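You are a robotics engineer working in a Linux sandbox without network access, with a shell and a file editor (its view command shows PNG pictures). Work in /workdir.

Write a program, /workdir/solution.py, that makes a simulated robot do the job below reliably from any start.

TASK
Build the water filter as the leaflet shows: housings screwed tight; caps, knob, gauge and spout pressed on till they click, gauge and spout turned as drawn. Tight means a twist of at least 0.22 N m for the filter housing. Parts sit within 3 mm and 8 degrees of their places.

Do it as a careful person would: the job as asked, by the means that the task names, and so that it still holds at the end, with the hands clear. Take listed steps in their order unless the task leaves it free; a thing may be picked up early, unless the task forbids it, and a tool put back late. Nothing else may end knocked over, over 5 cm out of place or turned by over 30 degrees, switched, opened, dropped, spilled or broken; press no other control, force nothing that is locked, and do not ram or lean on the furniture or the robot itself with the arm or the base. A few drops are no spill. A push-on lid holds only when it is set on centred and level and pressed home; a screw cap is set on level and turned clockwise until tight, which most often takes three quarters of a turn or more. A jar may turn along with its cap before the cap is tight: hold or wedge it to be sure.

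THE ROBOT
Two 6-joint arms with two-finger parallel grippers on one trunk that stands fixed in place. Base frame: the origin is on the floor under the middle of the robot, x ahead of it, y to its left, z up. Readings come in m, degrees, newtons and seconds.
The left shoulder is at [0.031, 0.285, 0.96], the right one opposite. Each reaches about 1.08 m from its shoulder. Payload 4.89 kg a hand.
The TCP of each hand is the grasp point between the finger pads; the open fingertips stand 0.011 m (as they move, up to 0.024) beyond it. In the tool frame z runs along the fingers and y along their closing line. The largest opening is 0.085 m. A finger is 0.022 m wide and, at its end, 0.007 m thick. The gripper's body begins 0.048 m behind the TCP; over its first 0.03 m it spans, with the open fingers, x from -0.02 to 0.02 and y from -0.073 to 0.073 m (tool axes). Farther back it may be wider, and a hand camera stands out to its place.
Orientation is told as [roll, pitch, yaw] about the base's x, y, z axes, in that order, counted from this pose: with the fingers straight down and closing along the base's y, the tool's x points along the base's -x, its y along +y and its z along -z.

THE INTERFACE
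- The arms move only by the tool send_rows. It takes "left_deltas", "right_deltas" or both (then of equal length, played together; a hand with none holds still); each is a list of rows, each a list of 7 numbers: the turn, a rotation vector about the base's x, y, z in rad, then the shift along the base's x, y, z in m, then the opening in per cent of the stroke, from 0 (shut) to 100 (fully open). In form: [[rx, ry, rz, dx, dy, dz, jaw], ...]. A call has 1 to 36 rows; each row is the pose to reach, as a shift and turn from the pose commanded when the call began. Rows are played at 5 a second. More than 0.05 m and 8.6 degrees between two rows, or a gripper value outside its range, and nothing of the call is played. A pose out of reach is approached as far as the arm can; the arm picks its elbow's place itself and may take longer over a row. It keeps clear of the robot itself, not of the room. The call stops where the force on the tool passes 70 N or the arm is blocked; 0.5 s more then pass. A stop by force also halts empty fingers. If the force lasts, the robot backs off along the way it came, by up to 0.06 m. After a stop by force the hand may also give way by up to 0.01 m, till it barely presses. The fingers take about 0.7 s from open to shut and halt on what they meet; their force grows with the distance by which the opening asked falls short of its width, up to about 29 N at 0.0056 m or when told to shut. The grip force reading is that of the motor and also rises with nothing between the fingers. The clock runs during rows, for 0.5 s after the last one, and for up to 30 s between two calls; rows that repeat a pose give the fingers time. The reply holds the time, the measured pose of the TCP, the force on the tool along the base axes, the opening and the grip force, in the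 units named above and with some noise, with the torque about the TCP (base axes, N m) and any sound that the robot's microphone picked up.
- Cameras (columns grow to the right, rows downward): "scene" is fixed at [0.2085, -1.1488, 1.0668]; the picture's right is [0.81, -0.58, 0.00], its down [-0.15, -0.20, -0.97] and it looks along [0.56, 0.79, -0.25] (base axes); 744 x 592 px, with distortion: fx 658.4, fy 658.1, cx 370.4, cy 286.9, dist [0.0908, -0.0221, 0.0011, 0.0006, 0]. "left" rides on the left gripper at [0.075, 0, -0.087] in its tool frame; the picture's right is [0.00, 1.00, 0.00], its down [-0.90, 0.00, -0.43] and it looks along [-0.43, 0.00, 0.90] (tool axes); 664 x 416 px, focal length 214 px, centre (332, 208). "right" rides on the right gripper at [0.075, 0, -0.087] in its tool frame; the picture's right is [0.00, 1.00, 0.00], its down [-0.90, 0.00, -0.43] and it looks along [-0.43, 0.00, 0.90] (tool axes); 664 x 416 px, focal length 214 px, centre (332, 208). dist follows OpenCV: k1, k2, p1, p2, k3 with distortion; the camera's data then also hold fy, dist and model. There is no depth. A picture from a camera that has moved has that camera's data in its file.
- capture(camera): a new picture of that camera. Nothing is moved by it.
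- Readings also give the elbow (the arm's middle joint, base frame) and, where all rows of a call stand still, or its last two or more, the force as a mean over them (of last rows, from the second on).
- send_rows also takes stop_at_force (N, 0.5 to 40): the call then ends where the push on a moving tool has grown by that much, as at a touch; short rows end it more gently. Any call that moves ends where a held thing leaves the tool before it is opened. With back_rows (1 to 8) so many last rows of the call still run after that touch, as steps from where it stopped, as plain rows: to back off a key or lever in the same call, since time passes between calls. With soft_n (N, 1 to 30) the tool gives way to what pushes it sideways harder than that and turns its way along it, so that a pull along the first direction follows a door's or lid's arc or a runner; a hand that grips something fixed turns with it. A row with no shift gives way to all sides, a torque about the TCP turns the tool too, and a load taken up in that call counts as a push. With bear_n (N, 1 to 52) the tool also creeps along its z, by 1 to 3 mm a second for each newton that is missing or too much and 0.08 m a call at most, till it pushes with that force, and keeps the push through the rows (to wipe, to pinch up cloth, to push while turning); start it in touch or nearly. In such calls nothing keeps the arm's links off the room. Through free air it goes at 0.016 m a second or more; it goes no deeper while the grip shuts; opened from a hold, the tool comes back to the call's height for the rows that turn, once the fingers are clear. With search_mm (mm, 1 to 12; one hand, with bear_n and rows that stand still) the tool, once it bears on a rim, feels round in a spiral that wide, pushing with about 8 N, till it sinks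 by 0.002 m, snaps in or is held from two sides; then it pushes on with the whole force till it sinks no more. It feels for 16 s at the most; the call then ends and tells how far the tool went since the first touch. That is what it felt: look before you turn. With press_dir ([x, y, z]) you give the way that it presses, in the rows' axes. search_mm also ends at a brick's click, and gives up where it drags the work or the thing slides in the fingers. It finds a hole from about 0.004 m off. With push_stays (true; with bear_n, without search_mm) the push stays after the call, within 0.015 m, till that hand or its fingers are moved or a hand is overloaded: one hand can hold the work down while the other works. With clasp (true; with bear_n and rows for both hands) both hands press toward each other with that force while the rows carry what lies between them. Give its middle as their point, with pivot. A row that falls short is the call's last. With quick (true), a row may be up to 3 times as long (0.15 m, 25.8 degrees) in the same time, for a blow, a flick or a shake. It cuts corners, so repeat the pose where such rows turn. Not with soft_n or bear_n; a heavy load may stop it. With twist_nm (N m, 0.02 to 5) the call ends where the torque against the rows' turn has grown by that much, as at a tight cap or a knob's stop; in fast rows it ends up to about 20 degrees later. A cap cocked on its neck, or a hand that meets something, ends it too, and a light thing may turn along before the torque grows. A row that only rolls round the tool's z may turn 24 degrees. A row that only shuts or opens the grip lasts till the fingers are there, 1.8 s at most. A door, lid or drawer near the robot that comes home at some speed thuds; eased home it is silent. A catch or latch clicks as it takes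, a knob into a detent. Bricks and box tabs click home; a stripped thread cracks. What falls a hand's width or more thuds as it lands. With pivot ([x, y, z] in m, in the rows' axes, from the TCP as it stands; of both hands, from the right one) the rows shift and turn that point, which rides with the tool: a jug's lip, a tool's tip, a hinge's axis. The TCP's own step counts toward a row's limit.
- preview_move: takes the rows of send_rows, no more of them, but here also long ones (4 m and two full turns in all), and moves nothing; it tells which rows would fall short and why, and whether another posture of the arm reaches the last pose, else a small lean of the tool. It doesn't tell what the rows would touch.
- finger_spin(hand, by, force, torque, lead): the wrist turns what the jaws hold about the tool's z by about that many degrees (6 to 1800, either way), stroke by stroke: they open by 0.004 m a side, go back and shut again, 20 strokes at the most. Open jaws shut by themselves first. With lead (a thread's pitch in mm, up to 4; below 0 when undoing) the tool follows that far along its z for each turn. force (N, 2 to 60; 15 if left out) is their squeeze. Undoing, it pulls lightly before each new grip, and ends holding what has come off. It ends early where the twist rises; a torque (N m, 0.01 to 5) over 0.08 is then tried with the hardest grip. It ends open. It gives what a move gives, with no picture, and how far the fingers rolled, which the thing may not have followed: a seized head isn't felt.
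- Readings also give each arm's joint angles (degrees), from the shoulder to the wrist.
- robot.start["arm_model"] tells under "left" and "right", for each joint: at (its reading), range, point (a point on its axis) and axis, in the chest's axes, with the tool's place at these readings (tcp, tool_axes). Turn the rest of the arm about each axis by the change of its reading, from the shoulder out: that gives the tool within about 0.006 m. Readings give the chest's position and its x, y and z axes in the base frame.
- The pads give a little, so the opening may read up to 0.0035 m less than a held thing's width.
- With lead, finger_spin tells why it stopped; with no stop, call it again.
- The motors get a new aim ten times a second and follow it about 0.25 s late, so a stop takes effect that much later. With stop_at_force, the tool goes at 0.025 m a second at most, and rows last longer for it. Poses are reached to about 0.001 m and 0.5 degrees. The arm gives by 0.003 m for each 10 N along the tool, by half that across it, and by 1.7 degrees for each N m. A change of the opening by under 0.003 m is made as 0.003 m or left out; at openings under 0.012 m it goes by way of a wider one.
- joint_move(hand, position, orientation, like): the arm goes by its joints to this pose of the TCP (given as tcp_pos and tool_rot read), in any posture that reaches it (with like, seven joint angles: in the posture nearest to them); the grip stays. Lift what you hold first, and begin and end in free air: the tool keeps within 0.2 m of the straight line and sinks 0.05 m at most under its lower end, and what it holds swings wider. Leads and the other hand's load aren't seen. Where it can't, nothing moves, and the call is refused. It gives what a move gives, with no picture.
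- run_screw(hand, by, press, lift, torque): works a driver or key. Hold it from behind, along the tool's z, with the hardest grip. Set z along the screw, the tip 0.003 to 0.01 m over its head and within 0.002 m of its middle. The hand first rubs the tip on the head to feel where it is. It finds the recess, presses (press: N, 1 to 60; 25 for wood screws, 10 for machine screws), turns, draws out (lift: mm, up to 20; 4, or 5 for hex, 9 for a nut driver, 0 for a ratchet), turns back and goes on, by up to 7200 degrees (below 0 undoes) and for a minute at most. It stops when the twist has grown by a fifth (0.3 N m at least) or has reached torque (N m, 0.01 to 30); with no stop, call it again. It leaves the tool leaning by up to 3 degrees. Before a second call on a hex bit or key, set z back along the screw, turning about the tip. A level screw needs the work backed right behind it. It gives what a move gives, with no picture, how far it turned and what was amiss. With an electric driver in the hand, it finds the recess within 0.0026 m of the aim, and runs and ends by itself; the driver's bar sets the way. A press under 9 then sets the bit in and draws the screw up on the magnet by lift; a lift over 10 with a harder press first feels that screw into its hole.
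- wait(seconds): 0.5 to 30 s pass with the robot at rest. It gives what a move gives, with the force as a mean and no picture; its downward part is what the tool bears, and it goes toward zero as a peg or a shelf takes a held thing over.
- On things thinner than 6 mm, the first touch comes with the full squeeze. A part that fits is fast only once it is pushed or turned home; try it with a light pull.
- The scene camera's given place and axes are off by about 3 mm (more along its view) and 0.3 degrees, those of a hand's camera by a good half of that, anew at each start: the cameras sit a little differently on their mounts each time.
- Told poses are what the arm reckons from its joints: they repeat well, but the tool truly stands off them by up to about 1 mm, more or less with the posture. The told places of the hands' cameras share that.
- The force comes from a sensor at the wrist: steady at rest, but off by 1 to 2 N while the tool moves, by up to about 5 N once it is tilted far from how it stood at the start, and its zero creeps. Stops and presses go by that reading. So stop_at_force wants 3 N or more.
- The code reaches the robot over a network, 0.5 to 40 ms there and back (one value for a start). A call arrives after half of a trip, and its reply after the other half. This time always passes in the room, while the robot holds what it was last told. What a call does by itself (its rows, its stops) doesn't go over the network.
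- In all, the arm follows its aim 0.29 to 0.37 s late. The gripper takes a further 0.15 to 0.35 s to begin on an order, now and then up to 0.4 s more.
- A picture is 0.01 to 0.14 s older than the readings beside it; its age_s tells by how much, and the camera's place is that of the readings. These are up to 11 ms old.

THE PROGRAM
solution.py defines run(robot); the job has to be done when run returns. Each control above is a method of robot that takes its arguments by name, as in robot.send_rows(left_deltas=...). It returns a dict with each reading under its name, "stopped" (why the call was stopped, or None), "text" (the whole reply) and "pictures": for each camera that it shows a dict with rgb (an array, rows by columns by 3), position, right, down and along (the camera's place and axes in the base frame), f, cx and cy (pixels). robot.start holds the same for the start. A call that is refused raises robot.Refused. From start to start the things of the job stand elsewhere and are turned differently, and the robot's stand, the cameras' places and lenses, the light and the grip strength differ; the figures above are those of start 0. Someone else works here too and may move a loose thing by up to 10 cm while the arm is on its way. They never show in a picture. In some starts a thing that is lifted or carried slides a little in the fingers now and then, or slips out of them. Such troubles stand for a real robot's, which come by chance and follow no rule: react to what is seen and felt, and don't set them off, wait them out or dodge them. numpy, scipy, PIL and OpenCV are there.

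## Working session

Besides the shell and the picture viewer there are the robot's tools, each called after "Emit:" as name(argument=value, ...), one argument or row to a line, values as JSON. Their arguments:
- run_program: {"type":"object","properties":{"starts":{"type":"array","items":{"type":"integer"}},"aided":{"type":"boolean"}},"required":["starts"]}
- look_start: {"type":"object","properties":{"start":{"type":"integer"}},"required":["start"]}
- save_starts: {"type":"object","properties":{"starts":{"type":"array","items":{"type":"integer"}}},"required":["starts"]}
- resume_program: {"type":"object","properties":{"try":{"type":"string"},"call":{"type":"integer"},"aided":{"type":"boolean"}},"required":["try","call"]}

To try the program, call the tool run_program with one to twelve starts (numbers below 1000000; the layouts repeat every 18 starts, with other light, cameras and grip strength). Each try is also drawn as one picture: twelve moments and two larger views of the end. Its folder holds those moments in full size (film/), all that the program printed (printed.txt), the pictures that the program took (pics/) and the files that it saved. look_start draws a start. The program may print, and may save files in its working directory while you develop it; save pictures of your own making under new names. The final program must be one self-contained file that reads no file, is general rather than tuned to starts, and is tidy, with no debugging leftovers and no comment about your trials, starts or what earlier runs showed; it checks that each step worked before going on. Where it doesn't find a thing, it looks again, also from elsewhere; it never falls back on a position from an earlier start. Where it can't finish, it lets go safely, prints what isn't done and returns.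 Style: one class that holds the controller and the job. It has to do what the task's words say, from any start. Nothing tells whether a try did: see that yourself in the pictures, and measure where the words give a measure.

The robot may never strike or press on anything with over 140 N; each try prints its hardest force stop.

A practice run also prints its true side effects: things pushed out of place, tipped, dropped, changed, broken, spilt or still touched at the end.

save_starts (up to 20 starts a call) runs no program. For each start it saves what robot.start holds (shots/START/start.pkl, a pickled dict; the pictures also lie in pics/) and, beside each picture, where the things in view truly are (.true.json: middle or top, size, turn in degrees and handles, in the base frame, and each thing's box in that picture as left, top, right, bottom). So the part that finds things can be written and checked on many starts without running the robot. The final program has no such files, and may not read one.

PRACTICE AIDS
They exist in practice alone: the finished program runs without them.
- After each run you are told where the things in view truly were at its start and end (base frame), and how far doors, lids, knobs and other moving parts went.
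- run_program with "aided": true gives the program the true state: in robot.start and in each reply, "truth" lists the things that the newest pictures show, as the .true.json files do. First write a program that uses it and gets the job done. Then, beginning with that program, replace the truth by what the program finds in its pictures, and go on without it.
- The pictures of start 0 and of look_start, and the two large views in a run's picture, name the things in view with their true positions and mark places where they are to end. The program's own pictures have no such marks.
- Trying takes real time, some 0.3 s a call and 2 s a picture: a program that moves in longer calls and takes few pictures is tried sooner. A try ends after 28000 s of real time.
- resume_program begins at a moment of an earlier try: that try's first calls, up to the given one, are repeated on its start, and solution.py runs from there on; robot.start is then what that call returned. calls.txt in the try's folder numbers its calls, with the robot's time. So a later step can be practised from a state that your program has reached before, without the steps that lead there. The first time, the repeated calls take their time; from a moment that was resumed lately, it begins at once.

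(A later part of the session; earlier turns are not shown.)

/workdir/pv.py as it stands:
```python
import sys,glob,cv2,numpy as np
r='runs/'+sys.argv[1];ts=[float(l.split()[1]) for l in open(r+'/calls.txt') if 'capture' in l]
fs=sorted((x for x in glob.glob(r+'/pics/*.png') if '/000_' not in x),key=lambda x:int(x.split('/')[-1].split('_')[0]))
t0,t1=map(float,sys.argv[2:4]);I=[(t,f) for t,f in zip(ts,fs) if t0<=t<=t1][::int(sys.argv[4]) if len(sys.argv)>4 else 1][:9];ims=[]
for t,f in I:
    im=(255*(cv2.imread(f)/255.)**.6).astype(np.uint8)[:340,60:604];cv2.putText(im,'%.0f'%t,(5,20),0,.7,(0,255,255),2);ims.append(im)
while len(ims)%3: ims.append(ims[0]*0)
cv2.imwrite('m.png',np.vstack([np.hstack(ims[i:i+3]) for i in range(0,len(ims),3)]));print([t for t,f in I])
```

View /workdir/m.png

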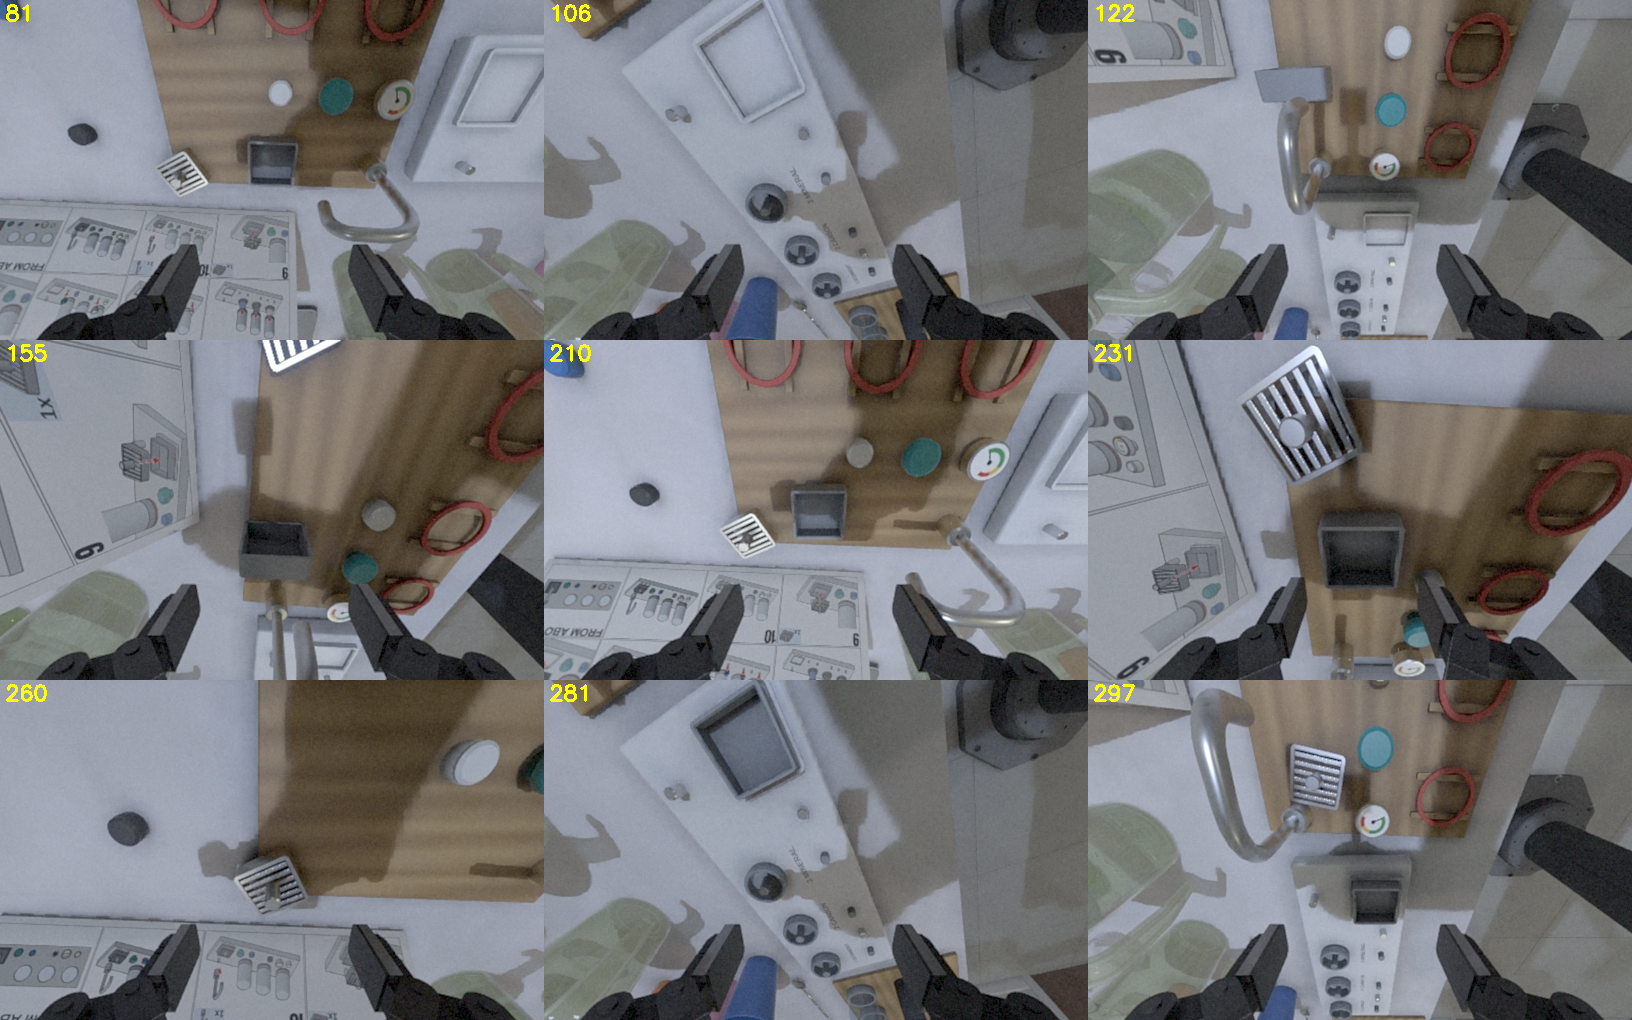

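```bash
cd /workdir && awk '$1>320 && $1<370' runs/031_start3/log.txt | cut -c1-170; python3 pv.py 031_start3 320 476 2
```

```text
 321.6    59    identified [(0.56, 0), (0.56, 0), (0.56, 0), (0.55, 0), (0.53, 0), (0.53, 0), (0.49, 1), (0.29, 0)]
 321.6    59    sight3 0.55 [ 788.2 -315.3  736.5] tilt 0.0 yaw -102.1 err [-0.8  0.7  0.5] yaw 78 tilt 0
 321.6    63    plan right cost 8.3 lean 25 yaw -2 -> 10 [ 1.4 -8.2 45.8] gaps 5 6
 338.4    63    sight4 0.59 [ 788.3 -315.2  736.5] tilt 0.0 yaw -102.2 err [-0.7  0.8  0.5] yaw 78 tilt 0
 343.7    63    width 0.0118 [0.6 0.3 1.5]
 345.1    63    aside [0. 0. 0.]
 352.6    64       other 0.41 against 0.41 [ 0.9  0.3 -0.4]
 352.6    64       other 0.41 against 0.41 [ 0.9  0.3 -0.4]
 352.6    64    held 0.41 [ 729.3 -184.7  789.8] tilt 1.5 yaw -90.3 err [-1.7  0.3 -0.2] yaw 90 tilt 0
 352.6    64       in hand [ 0.9  0.3 -0.4] 1.5 deg
 352.6    64       base edges 460 0.57
 352.6    64    base [0.1 0.2] 0.57 [759.3 -49.5 736. ] tilt 0.0 yaw -90.0 err [-0.7  0.5  0. ] yaw -90 tilt 0
 356.0    64       step 0 -0.4 [0.08 0.02 0.05]
 357.2    64       step 1 -0.1 [-0.07  0.16  0.01]
 358.4    64       step 2 -0.1 [-0.15  0.1  -0.05]
 359.7    64       step 3 -0.3 [-0.07  0.1  -0.01]
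 360.9    64       step 4 -0.3 [-0.09  0.12 -0.02]
 364.1    64    * None stopped in row 14 (right hand): the force on the tool changed by as mu
 367.4    64    confirm1 0.51 [ 730.6 -184.1  759.2] tilt 0.7 yaw -90.1 err [-0.4  0.9  0.2] yaw 90 tilt 0
 367.4    64       seat off [-0.2  0.2  0.2] askew -0.1
 367.4    64 == spout
 369.6    64    sight1 0.08 [ 801.  -277.3  787. ] tilt 2.4 yaw 167.8 
[321.6, 352.6, 369.6, 383.1, 423.9, 462.5, 476.0]
```

View /workdir/m.png

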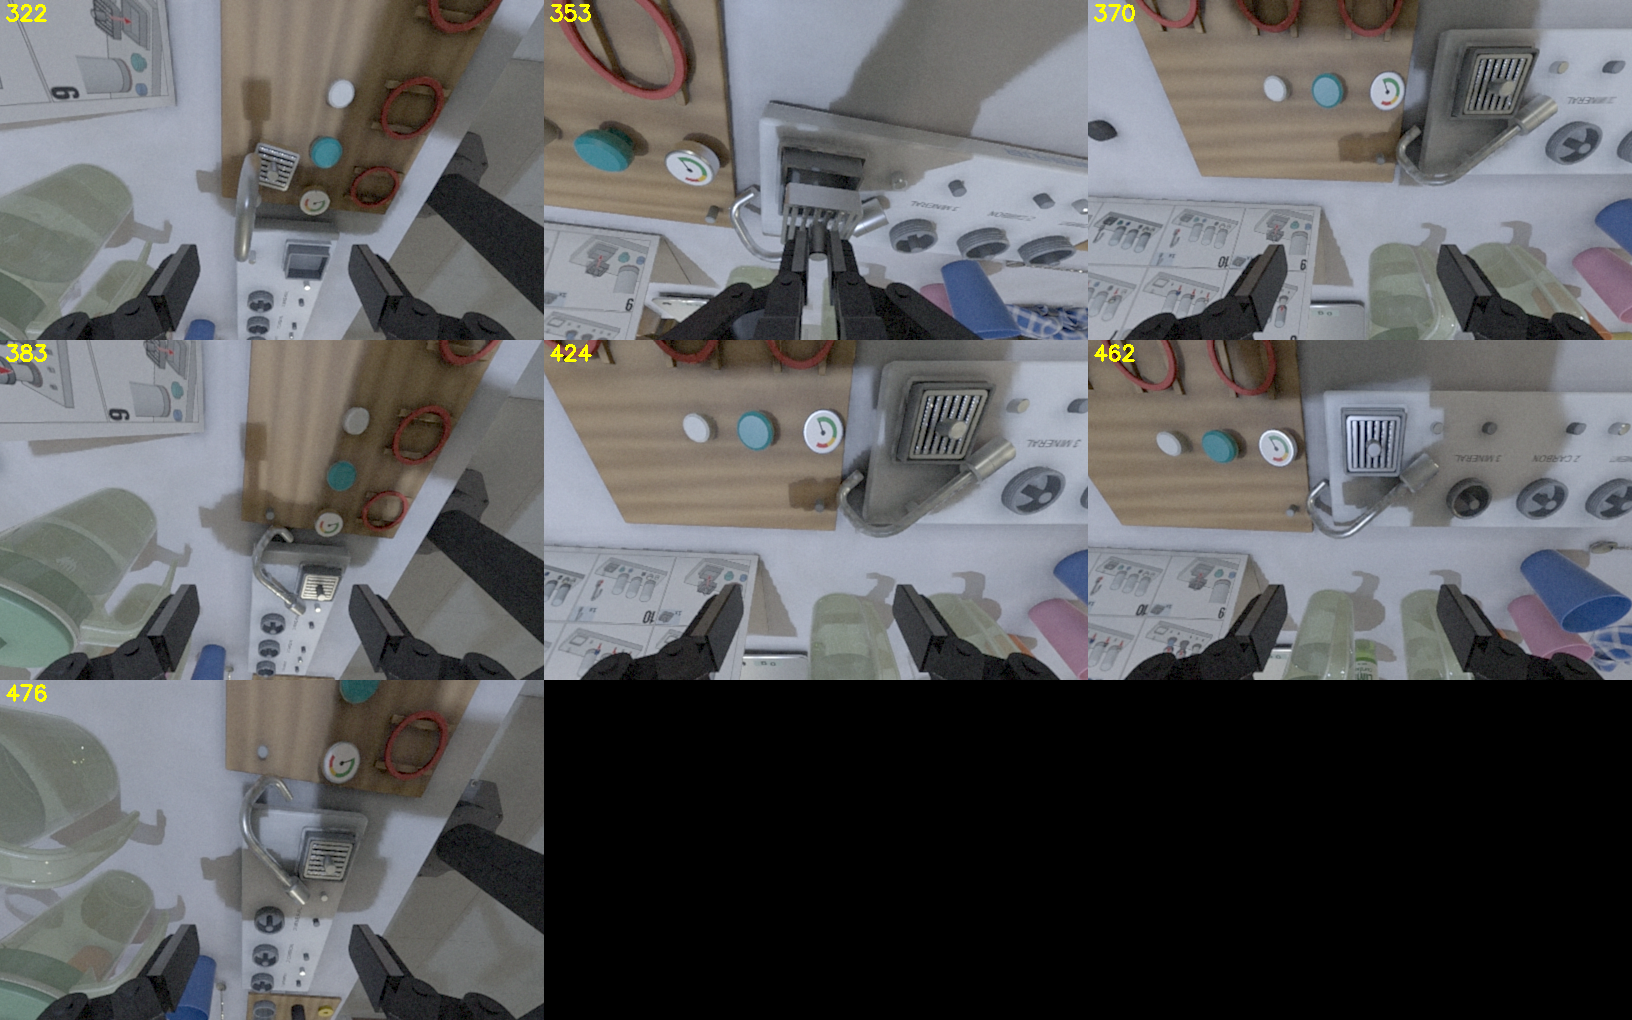

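```bash
cd /workdir && wc -l src/*.py && cat src/a_head.py
```

```text
  332 src/a_head.py
  358 src/b_vision.py
 1118 src/c_class.py
 1808 total
"""Builds the water filter: seals, cartridges, centring rings, housings, caps, gauge, knob, tray, grid, spout.

Parts are found by laying their edges and colours onto the pictures of the hand cameras. The tables of
shapes are written in millimetres, with the origin under the middle of a part. All else is in metres and
degrees, and a pose is a 4 x 4 matrix.
"""
import time  #D
from itertools import product
from types import SimpleNamespace as Record

import cv2
import numpy as np
from numpy.linalg import inv, norm
from scipy.spatial.transform import Rotation

UP = np.array([0.0, 0.0, 1.0])
LEVELS = TABLE, BOARD, RAILS, DECK = 0.710, 0.719, 0.726, 0.738  # heights of what parts rest on
CELL = 0.003                                                     # of the map of the table
MAP = np.stack(np.meshgrid(np.arange(0.42, 1.05, CELL), np.arange(-0.85, 0.7, CELL), indexing='ij'), -1)
SIDES = {'left': 1, 'right': -1}
STROKE = 0.085
STIFFNESS = np.array([5000, 5000, 2400])                         # N/m, of the arm with the fingers down
HOVER = 0.012                                                    # a part is lined up this far over its socket
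THREAD_TRAVEL, THREAD_PITCH = 0.009, 0.003
TIGHT = 0.36                                                     # N m, well over the twist that is asked
CLICKS = 'click', 'snap'
TEST = {}  #D
SURVEY = {'left': [(0.65, 0.17), (0.78, 0.20), (0.78, 0.36), (0.65, 0.42)],
          'right': [(0.65, -0.66), (0.78, -0.58), (0.65, -0.42), (0.78, -0.32), (0.71, -0.12)]}


# Poses

def pose(place=(0, 0, 0), roll=0, pitch=0, yaw=0):
    matrix = np.eye(4)
    matrix[:3, :3] = Rotation.from_euler('xyz', [roll, pitch, yaw], degrees=True).as_matrix()
    matrix[:3, 3] = place
    return matrix


def tool_pose(place, roll=0, pitch=0, yaw=0):
    return pose(place, roll, pitch, yaw) * [-1, 1, -1, 1]


def apply(matrix, points):
    return np.asarray(points) @ matrix[:3, :3].T + matrix[:3, 3]


def raised(matrix, height):
    return pose(height * UP) @ matrix


def nudged(matrix, change, frame):
    """The pose after a shift (mm) and a turn along and about the axes of the frame."""
    return frame @ pose(np.divide(change[:3], 1000), *change[3:6]) @ inv(frame) @ matrix


def apart(first, second):
    """The distance and the angle between two poses."""
    turn = Rotation.from_matrix(first[:3, :3] @ second[:3, :3].T)
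    return norm(first[:3, 3] - second[:3, 3]), np.degrees(turn.magnitude())


def tilt(matrix):
    return np.degrees(np.arccos(np.clip(matrix[2, 2], -1, 1)))


def heading(matrix):
    """The yaw of poses whose y axis is about level."""
    return np.degrees(np.arctan2(-matrix[..., 0, 1], matrix[..., 1, 1]))


def leaned(matrix, lean, centre):
    """The pose after the least turn about the centre that brings it to this tilt."""
    axis = np.cross(UP, matrix[:3, 2] + [1e-9, 0, 0])
    turn = np.eye(4)
    turn[:3, :3] = Rotation.from_rotvec(axis / norm(axis) * (lean - tilt(matrix)), degrees=True).as_matrix()
    return pose(centre) @ turn @ pose(-centre) @ matrix


def wrap(angle, period=360):
    return (angle + period / 2) % period - period / 2


def lattice(reach, step, heights=(0,)):
    """Shifts on a square lattice that is given in millimetres."""
    steps = np.arange(-reach, reach + 0.1, step)
    return np.array(list(product(steps, steps, heights))) / 1000


SPINS = np.array([pose(yaw=yaw) for yaw in range(0, 360, 10)])


# The arms and hands

def fingertip(opening):
    """How far the fingertips stand beyond the TCP."""
    return 0.0113 + 0.0572 * (np.sqrt(1 - (opening / 0.1144 - 0.103) ** 2) - 0.767)


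def hand_boxes(opening):
    """The hand as boxes in the tool frame: pads, fingers, links, palm, flange, camera, plug and wrist."""
    half, tip = opening / 2, fingertip(opening)
    finger = np.array([[[-0.011, half, tip - 0.038], [0.011, half + 0.0075, tip]],
                       [[-0.011, half, tip - 0.05], [0.011, half + 0.0125, tip - 0.015]],
                       [[-0.02, half - 0.003, -0.065], [0.02, half + 0.031, tip - 0.044]]])
    body = [[[-0.02, -0.068, -0.105], [0.02, 0.068, -0.055]], [[-0.04, -0.04, -0.145], [0.04, 0.04, -0.09]],
            [[0.055, -0.018, -0.115], [0.1, 0.018, -0.075]], [[-0.068, -0.015, -0.12], [-0.03, 0.015, -0.08]],
            [[-0.045, -0.045, -0.29], [0.045, 0.045, -0.145]]]
    return np.vstack([np.stack([finger, finger * [1, -1, 1]], 1).reshape(6, 2, 3), body])


def corners(boxes):
    return np.stack([boxes[:, ends, [0, 1, 2]] for ends in product((0, 1), repeat=3)], 1)


def distance_to_boxes(points, boxes, frames):
    """For each frame, the least distance between the points and the boxes that ride on it."""
    local = ((points - frames[:, None, :3, 3]) @ frames[:, :3, :3]).astype(np.float32)
    squares = [(np.maximum(abs(local - box.mean(0)) - abs(box[1] - box[0]) / 2, 0) ** 2).sum(2).min(1, initial=1)
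               for box in boxes.astype(np.float32)]
    return np.sqrt(np.min(squares, axis=0))


def arm_posture(hand, tools):
    """For tool poses: the arm's bearing, and where the forearm ends, ahead of and above the shoulder."""
    fingers = tools[..., :3, 2]
    x, y, z = (tools[..., :3, 3] - 0.2423 * fingers - [0.06, 0.42 * SIDES[hand], 0.96]).T
    bearing = np.arctan2(y, x) + SIDES[hand] * np.arcsin(np.minimum(0.1333 / np.hypot(x, y), 1))
    cos, sin = np.cos(bearing), np.sin(bearing)
    slope = np.arctan2(fingers[..., 0] * cos + fingers[..., 1] * sin, -fingers[..., 2])
    return np.degrees(bearing), x * cos + y * sin - 0.0997 * np.cos(slope), z - 0.0997 * np.sin(slope)


def reachable(hand, tools, span=0.803, twist=150):
    bearing, ahead, above = arm_posture(hand, tools)
    return (np.hypot(ahead, above) < span) & (above > -0.11) & (abs(wrap(heading(tools) - bearing)) < twist)


def between(hand, start, end, shares):
    """Tool poses on the straight way; the wrist turns the way round that its joint allows."""
    ends = []
    for tool in (start, end):
        roll, pitch, yaw = Rotation.from_matrix(tool[:3, :3] * [-1, 1, -1]).as_euler('xyz', degrees=True)
        bearing = arm_posture(hand, tool)[0]
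        ends.append(np.r_[tool[:3, 3], roll, pitch, bearing + wrap(yaw - bearing)])
    values = ends[0] + np.outer(shares, ends[1] - ends[0])
    return np.array([tool_pose(value[:3], *value[3:]) for value in values]), norm((ends[1] - ends[0])[3:])


# The parts

def edge_rows(points, along, face, wall, radius=0.0):
    """Edge samples: place, direction, the normals of the two faces that meet there, and a radius.

    With a radius, the sample lies on the outline of a round body about that place and direction.
    """
    columns = [np.broadcast_to(column, points.shape) for column in (points / 1000, along, face, wall)]
    return np.hstack(columns + [np.full((len(points), 1), radius / 1000)])


def ring_of(radius, z, count=8):
    angles = np.linspace(0, 2 * np.pi, count, endpoint=False)
    return np.c_[radius * np.cos(angles), radius * np.sin(angles), np.full(count, z)]


def circle(radius, z, face=1, wall=False):
    out = ring_of(1, 0, int(np.clip(1.8 * radius, 12, 36)))
    return edge_rows(radius * out + z * UP, np.cross(UP, out), face * UP, out if wall else face * UP)


def square(half, z, face=1, wall=False):
    out = np.repeat(ring_of(1, 0, 4), 8, axis=0)
    along = np.cross(UP, out)
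    points = half * (out + np.tile(np.linspace(-0.82, 0.82, 8), 4)[:, None] * along) + z * UP
    return edge_rows(points, along, face * UP, out if wall else face * UP)


def bars(offsets, half, z, count):
    points = np.array([(x, y, z) for x in offsets for y in np.linspace(-half, half, count)])
    return edge_rows(points, [0, 1, 0], UP, UP)


def tube(path, radius, face=0):
    along = np.gradient(path, axis=0)
    along /= norm(along, axis=1, keepdims=True)
    return np.vstack([edge_rows(path, along, face * UP, face * UP, side * radius) for side in (1, -1)])


def flanks(radius, low, high):
    count = int(np.clip((high - low) / 4, 2, 12))
    return tube(np.linspace(low, high, 2 * count + 1)[1::2, None] * UP, radius)


def cylinder(radius, low, high):
    return np.vstack([circle(radius, high, 1, True), circle(radius, low, -1, True), flanks(radius, low, high)])


def bend(y, z, radius, start, count):
    angles = np.radians(np.linspace(start, start - 90, count))
    return np.c_[0 * angles, y + radius * np.cos(angles), z + radius * np.sin(angles)]


def behind_arch(shape):
    """The shape with normals that leave it unseen from where the spout's arch hides it."""
    return np.hstack([shape[:, :6], np.tile([1, -0.3, 0, -1, -0.3, 0], (len(shape), 1)), shape[:, 12:]])


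def placed(shape, matrix):
    turned = [shape[:, first:first + 3] @ matrix[:3, :3].T for first in (3, 6, 9)]
    return np.hstack([apply(matrix, shape[:, :3]), *turned, shape[:, 12:]])


def hull_of(shape):
    """Points on the surface of a shape."""
    shape = shape[shape[:, 12] >= 0]
    cos, sin, _ = ring_of(1, 0, 10).T[..., None, None]
    around = cos * np.cross(shape[:, 3:6], [1, 0, 0]) + sin * [1, 0, 0]
    return np.unique((shape[:, :3] + shape[:, 12:] * around).reshape(-1, 3).round(4), axis=0)


def make_kind(shape, spots, finish, core=None, rests=(0, 90, 180), spins=(0, 0, 0, 0), sides=range(0, 360, 10),
              period=0, least=0.5, sway=0, **sizes):
    """A kind of part.

    spots: where its colour shows. finish: how it is fitted. core: what is round of a part that is not.
    rests, spins: the tilts at which it can lie (only one if both faces are alike) and its turn about its own axis.
    sides: from where it can be gripped. period: the turn after which it looks the same (0 if it is round).
    least: the match that counts as seen. sway: how far it may lean where it stands.
    Of the sizes, pinch and offset tell where it is gripped, depth and least_depth how far the fingertips go past
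    there, floor how low on the part they may go and graze how near to the ground, entry how far the part sinks
    into its socket, and spare and slack how much wider than the part the fingers open to grip it and to let it go.
    """
    usual = {'offset': 0, 'least_depth': -3.1, 'floor': -np.inf, 'graze': 1.2, 'spare': 12, 'slack': 7}
    sizes = {name: size / 1000 for name, size in {**usual, **sizes}.items()}
    shape = np.vstack(shape)
    hull = np.vstack([hull_of(shape), 0 * UP, sizes['height'] * UP])
    return Record(shape=shape, hull=hull, box=np.array([[hull.min(0), hull.max(0)]]), spots=spots / 1000, finish=finish,
                  core=core, rests=list(zip(rests, spins)), most_tilt=180 if len(rests) > 1 else 75,
                  sides=np.array(sides) // 10, period=period, least=least, sway=sway, **sizes,
                  to_grip=sizes['width'] + sizes['spare'], to_free=sizes['width'] + sizes['slack'])


ARCH = np.vstack([bend(33.6, 101.9, 33.6, 180, 12), np.linspace([0, 37, 135.5], [0, 49, 135.5], 4),
                  bend(52.4, 117.9, 17.6, 90, 7), np.linspace([0, 70, 114], [0, 70, 103], 3)])
CREST = tube(np.vstack([bend(33.6, 101.9, 33.6, 135, 12)[:6], np.linspace([0, 36, 135.5], [0, 50, 135.5], 6),
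                        bend(52.4, 117.9, 17.6, 90, 10)[:8]]), 5.45)
RISER = np.vstack([circle(12, 0, -1, True), behind_arch(np.vstack([circle(12, 29.5), flanks(12, 0, 29.5),
                                                                   flanks(5.4, 35, 100)]))])
STEM = np.vstack([circle(8.6, 0.5, -1), circle(5, 0.5, -1), tube(np.linspace(3, 9, 3)[:, None] * UP, 8.6, -1)])
SEAL = make_kind([circle(27.6, 3.8, 1, True), circle(27.6, 1, -1, True), circle(22.4, 3.8)], ring_of(25, 4),
                 'drop', rests=(0,), height=5, pinch=2.5, depth=7, least_depth=2.9, graze=-1, offset=24.6,
                 width=6.7, spare=8.5, entry=8)
CARTRIDGE = make_kind([cylinder(16.5, 0.5, 77.2), circle(5, 88.5, 1, True), flanks(5, 78, 88)], ring_of(12, 76),
                      'set', rests=(0, 90), height=90, pinch=62, depth=12, width=33, entry=23)
RING = make_kind([cylinder(18, 1.5, 9.2), circle(5.2, 9.2)], ring_of(12, 8), 'set', rests=(0,),
                 height=10, pinch=6, depth=4, width=36, entry=12)
BOWL = np.vstack([flanks(26.5, 15, 99), circle(26.5, 99, 1, True)])
HOUSING = make_kind([cylinder(27.1, 1.2, 15.3), circle(22.5, 15.3), BOWL], ring_of(24.7, 14), 'screw', least=0.4,
                    height=104, pinch=86, depth=10, width=54, slack=12, entry=76)
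CAP = make_kind([cylinder(11, 0.5, 14.4), circle(9.4, 17.1, 1, True), circle(5.2, 0, -1)], ring_of(7.5, 13), 'press',
                height=17.1, pinch=8.5, depth=5, width=21.5, entry=10)
GAUGE = make_kind([cylinder(17, 11.4, 22.3), circle(15.3, 24), STEM], ring_of(6, 24), 'press', rests=(0, 90, 54, 180),
                  period=360, height=24, pinch=19, depth=5, width=34, slack=6, entry=10)
KNOB = make_kind([cylinder(14.9, 12.8, 22), circle(12.1, 25.7), STEM], ring_of(8, 22), 'press',
                 rests=(0, 90, 64, 180), height=26, pinch=17, depth=8, width=30, entry=10)
TRAY = make_kind([square(27.3, 21, 1, True), square(24, 21), square(26.8, 0.5, -1, True)], ring_of(15, 15), 'set',
                 sides=(0, 90, 180, 270), period=90, height=22, pinch=17, depth=5, floor=8, width=54, entry=7)
SLOTS = np.vstack([bars(np.outer([-1, 1], [8.2, 11.7, 14.7, 18, 20.2]).ravel(), 15, 15.6, 3),
                   placed(bars([-19.9, 19.9], 13.2, 15.6, 5), pose(yaw=90))])
GRID = make_kind([square(23.3, 15.6, 1, True), square(22.8, 0, -1, True), SLOTS, circle(5.6, 34.7),
                  flanks(5.7, 20, 34)], ring_of(15, 15), 'set',
                 rests=(0, 90, 90, 132), spins=(0, 0, 90, 0), period=180, least=0.42,
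                 height=35, pinch=28, depth=9, floor=17.5, width=11.8, entry=19)
SPOUT = make_kind([RISER, tube(ARCH, 5.45)], np.vstack([[40 * UP, 60 * UP, 80 * UP], ARCH[::5]]), 'press',
                  core=np.vstack([cylinder(12, 0, 29.5), flanks(5.4, 35, 100)]), rests=(3, 90, 90, 63),
                  spins=(-90, 0, 180, -90), sides=(90, 270), period=360, least=0.42, sway=3,
                  height=135, pinch=92, depth=12, width=10.9, entry=17)
FLAT_SPOUT = Record(**{**vars(SPOUT), 'sides': np.array([0, 18]), 'pinch': 0.06, 'depth': 0.006})
UPTURNED_TRAY = Record(**{**vars(TRAY), 'pinch': 0.007, 'floor': -np.inf})
NECK = make_kind([cylinder(22.1, 28, 42.6), circle(18.5, 42.6), circle(5, 51)], ring_of(20.3, 42), None,
                 height=52, width=44)
POST, SPOUT_POST, FRAME = cylinder(4.9, 28, 37.6), cylinder(4.9, 28, 44.6), square(27.4, 34.2)
RAIL_PAIR = bars([-21, -15, 15, 21], 29, 0, 13)
NECKS = [(-0.140, 0.028), (-0.058, 0.028), (0.024, 0.028)]
DECK_HALF = np.array([0.182, 0.072])

# The leaflet: name, kind, colour, socket, place on the base (to the right and to the back), height and yaw.
STEPS = [
    *[(f'seal {n + 1}', SEAL, 'red', None, neck, DECK, 0) for n, neck in enumerate(NECKS)],
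    ('sediment cartridge', CARTRIDGE, 'white', NECK.shape, NECKS[0], DECK, 0),
    ('carbon cartridge', CARTRIDGE, 'black', NECK.shape, NECKS[1], DECK, 0),
    ('mineral cartridge', CARTRIDGE, 'blue', NECK.shape, NECKS[2], DECK, 0),
    *[(f'centring ring {n + 1}', RING, 'yellow', None, neck, 0.816, 0) for n, neck in enumerate(NECKS)],
    *[(f'housing {n + 1}', HOUSING, 'grey', None, neck, 0.743, 0) for n, neck in enumerate(NECKS)],
    ('white cap', CAP, 'white', POST, (-0.140, -0.042), DECK, 0),
    ('black cap', CAP, 'black', POST, (-0.058, -0.042), DECK, 0),
    ('blue cap', CAP, 'blue', POST, (0.024, -0.042), DECK, 0),
    ('gauge', GAUGE, 'white', POST, (-0.099, -0.042), DECK, 0),
    ('knob', KNOB, 'teal', POST, (0.074, -0.042), DECK, 0),
    ('drip tray', TRAY, 'grey', FRAME, (0.135, -0.029), DECK, 0),
    ('drip grid', GRID, 'grey', None, (0.135, -0.029), 0.7415, 0),
    ('spout', SPOUT, 'busy', SPOUT_POST, (0.135, 0.046), DECK, 180),
]


def lowest(kind, matrix):
    return apply(matrix, kind.hull)[:, 2].min()


def resting(kind, matrix, level=0.0):
    """The pose, raised or lowered till the part rests on a surface at this level."""
    return raised(matrix, level - lowest(kind, matrix))


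def lying(kind, lean, spin=0, yaw=0):
    """The pose of a part that rests with its middle over the origin."""
    return resting(kind, pose(pitch=lean, yaw=yaw) @ pose(-kind.height / 2 * UP, yaw=spin))


def middle(kind, matrix):
    return apply(matrix, kind.height / 2 * UP)


def grip_on(kind, lean, back=0.0, aside=0.0, roll=0):
    """The tool's pose in the frame of a part that it holds."""
    beyond = fingertip(kind.width) - kind.depth + back
    if kind is SEAL:  # both corners of the inner finger have to reach under the middle of the wall
        beyond -= 0.011 * abs(np.tan(np.radians(lean)))
    return tool_pose([0, kind.offset, kind.pinch], roll, lean) @ pose([aside, 0, -beyond])
```

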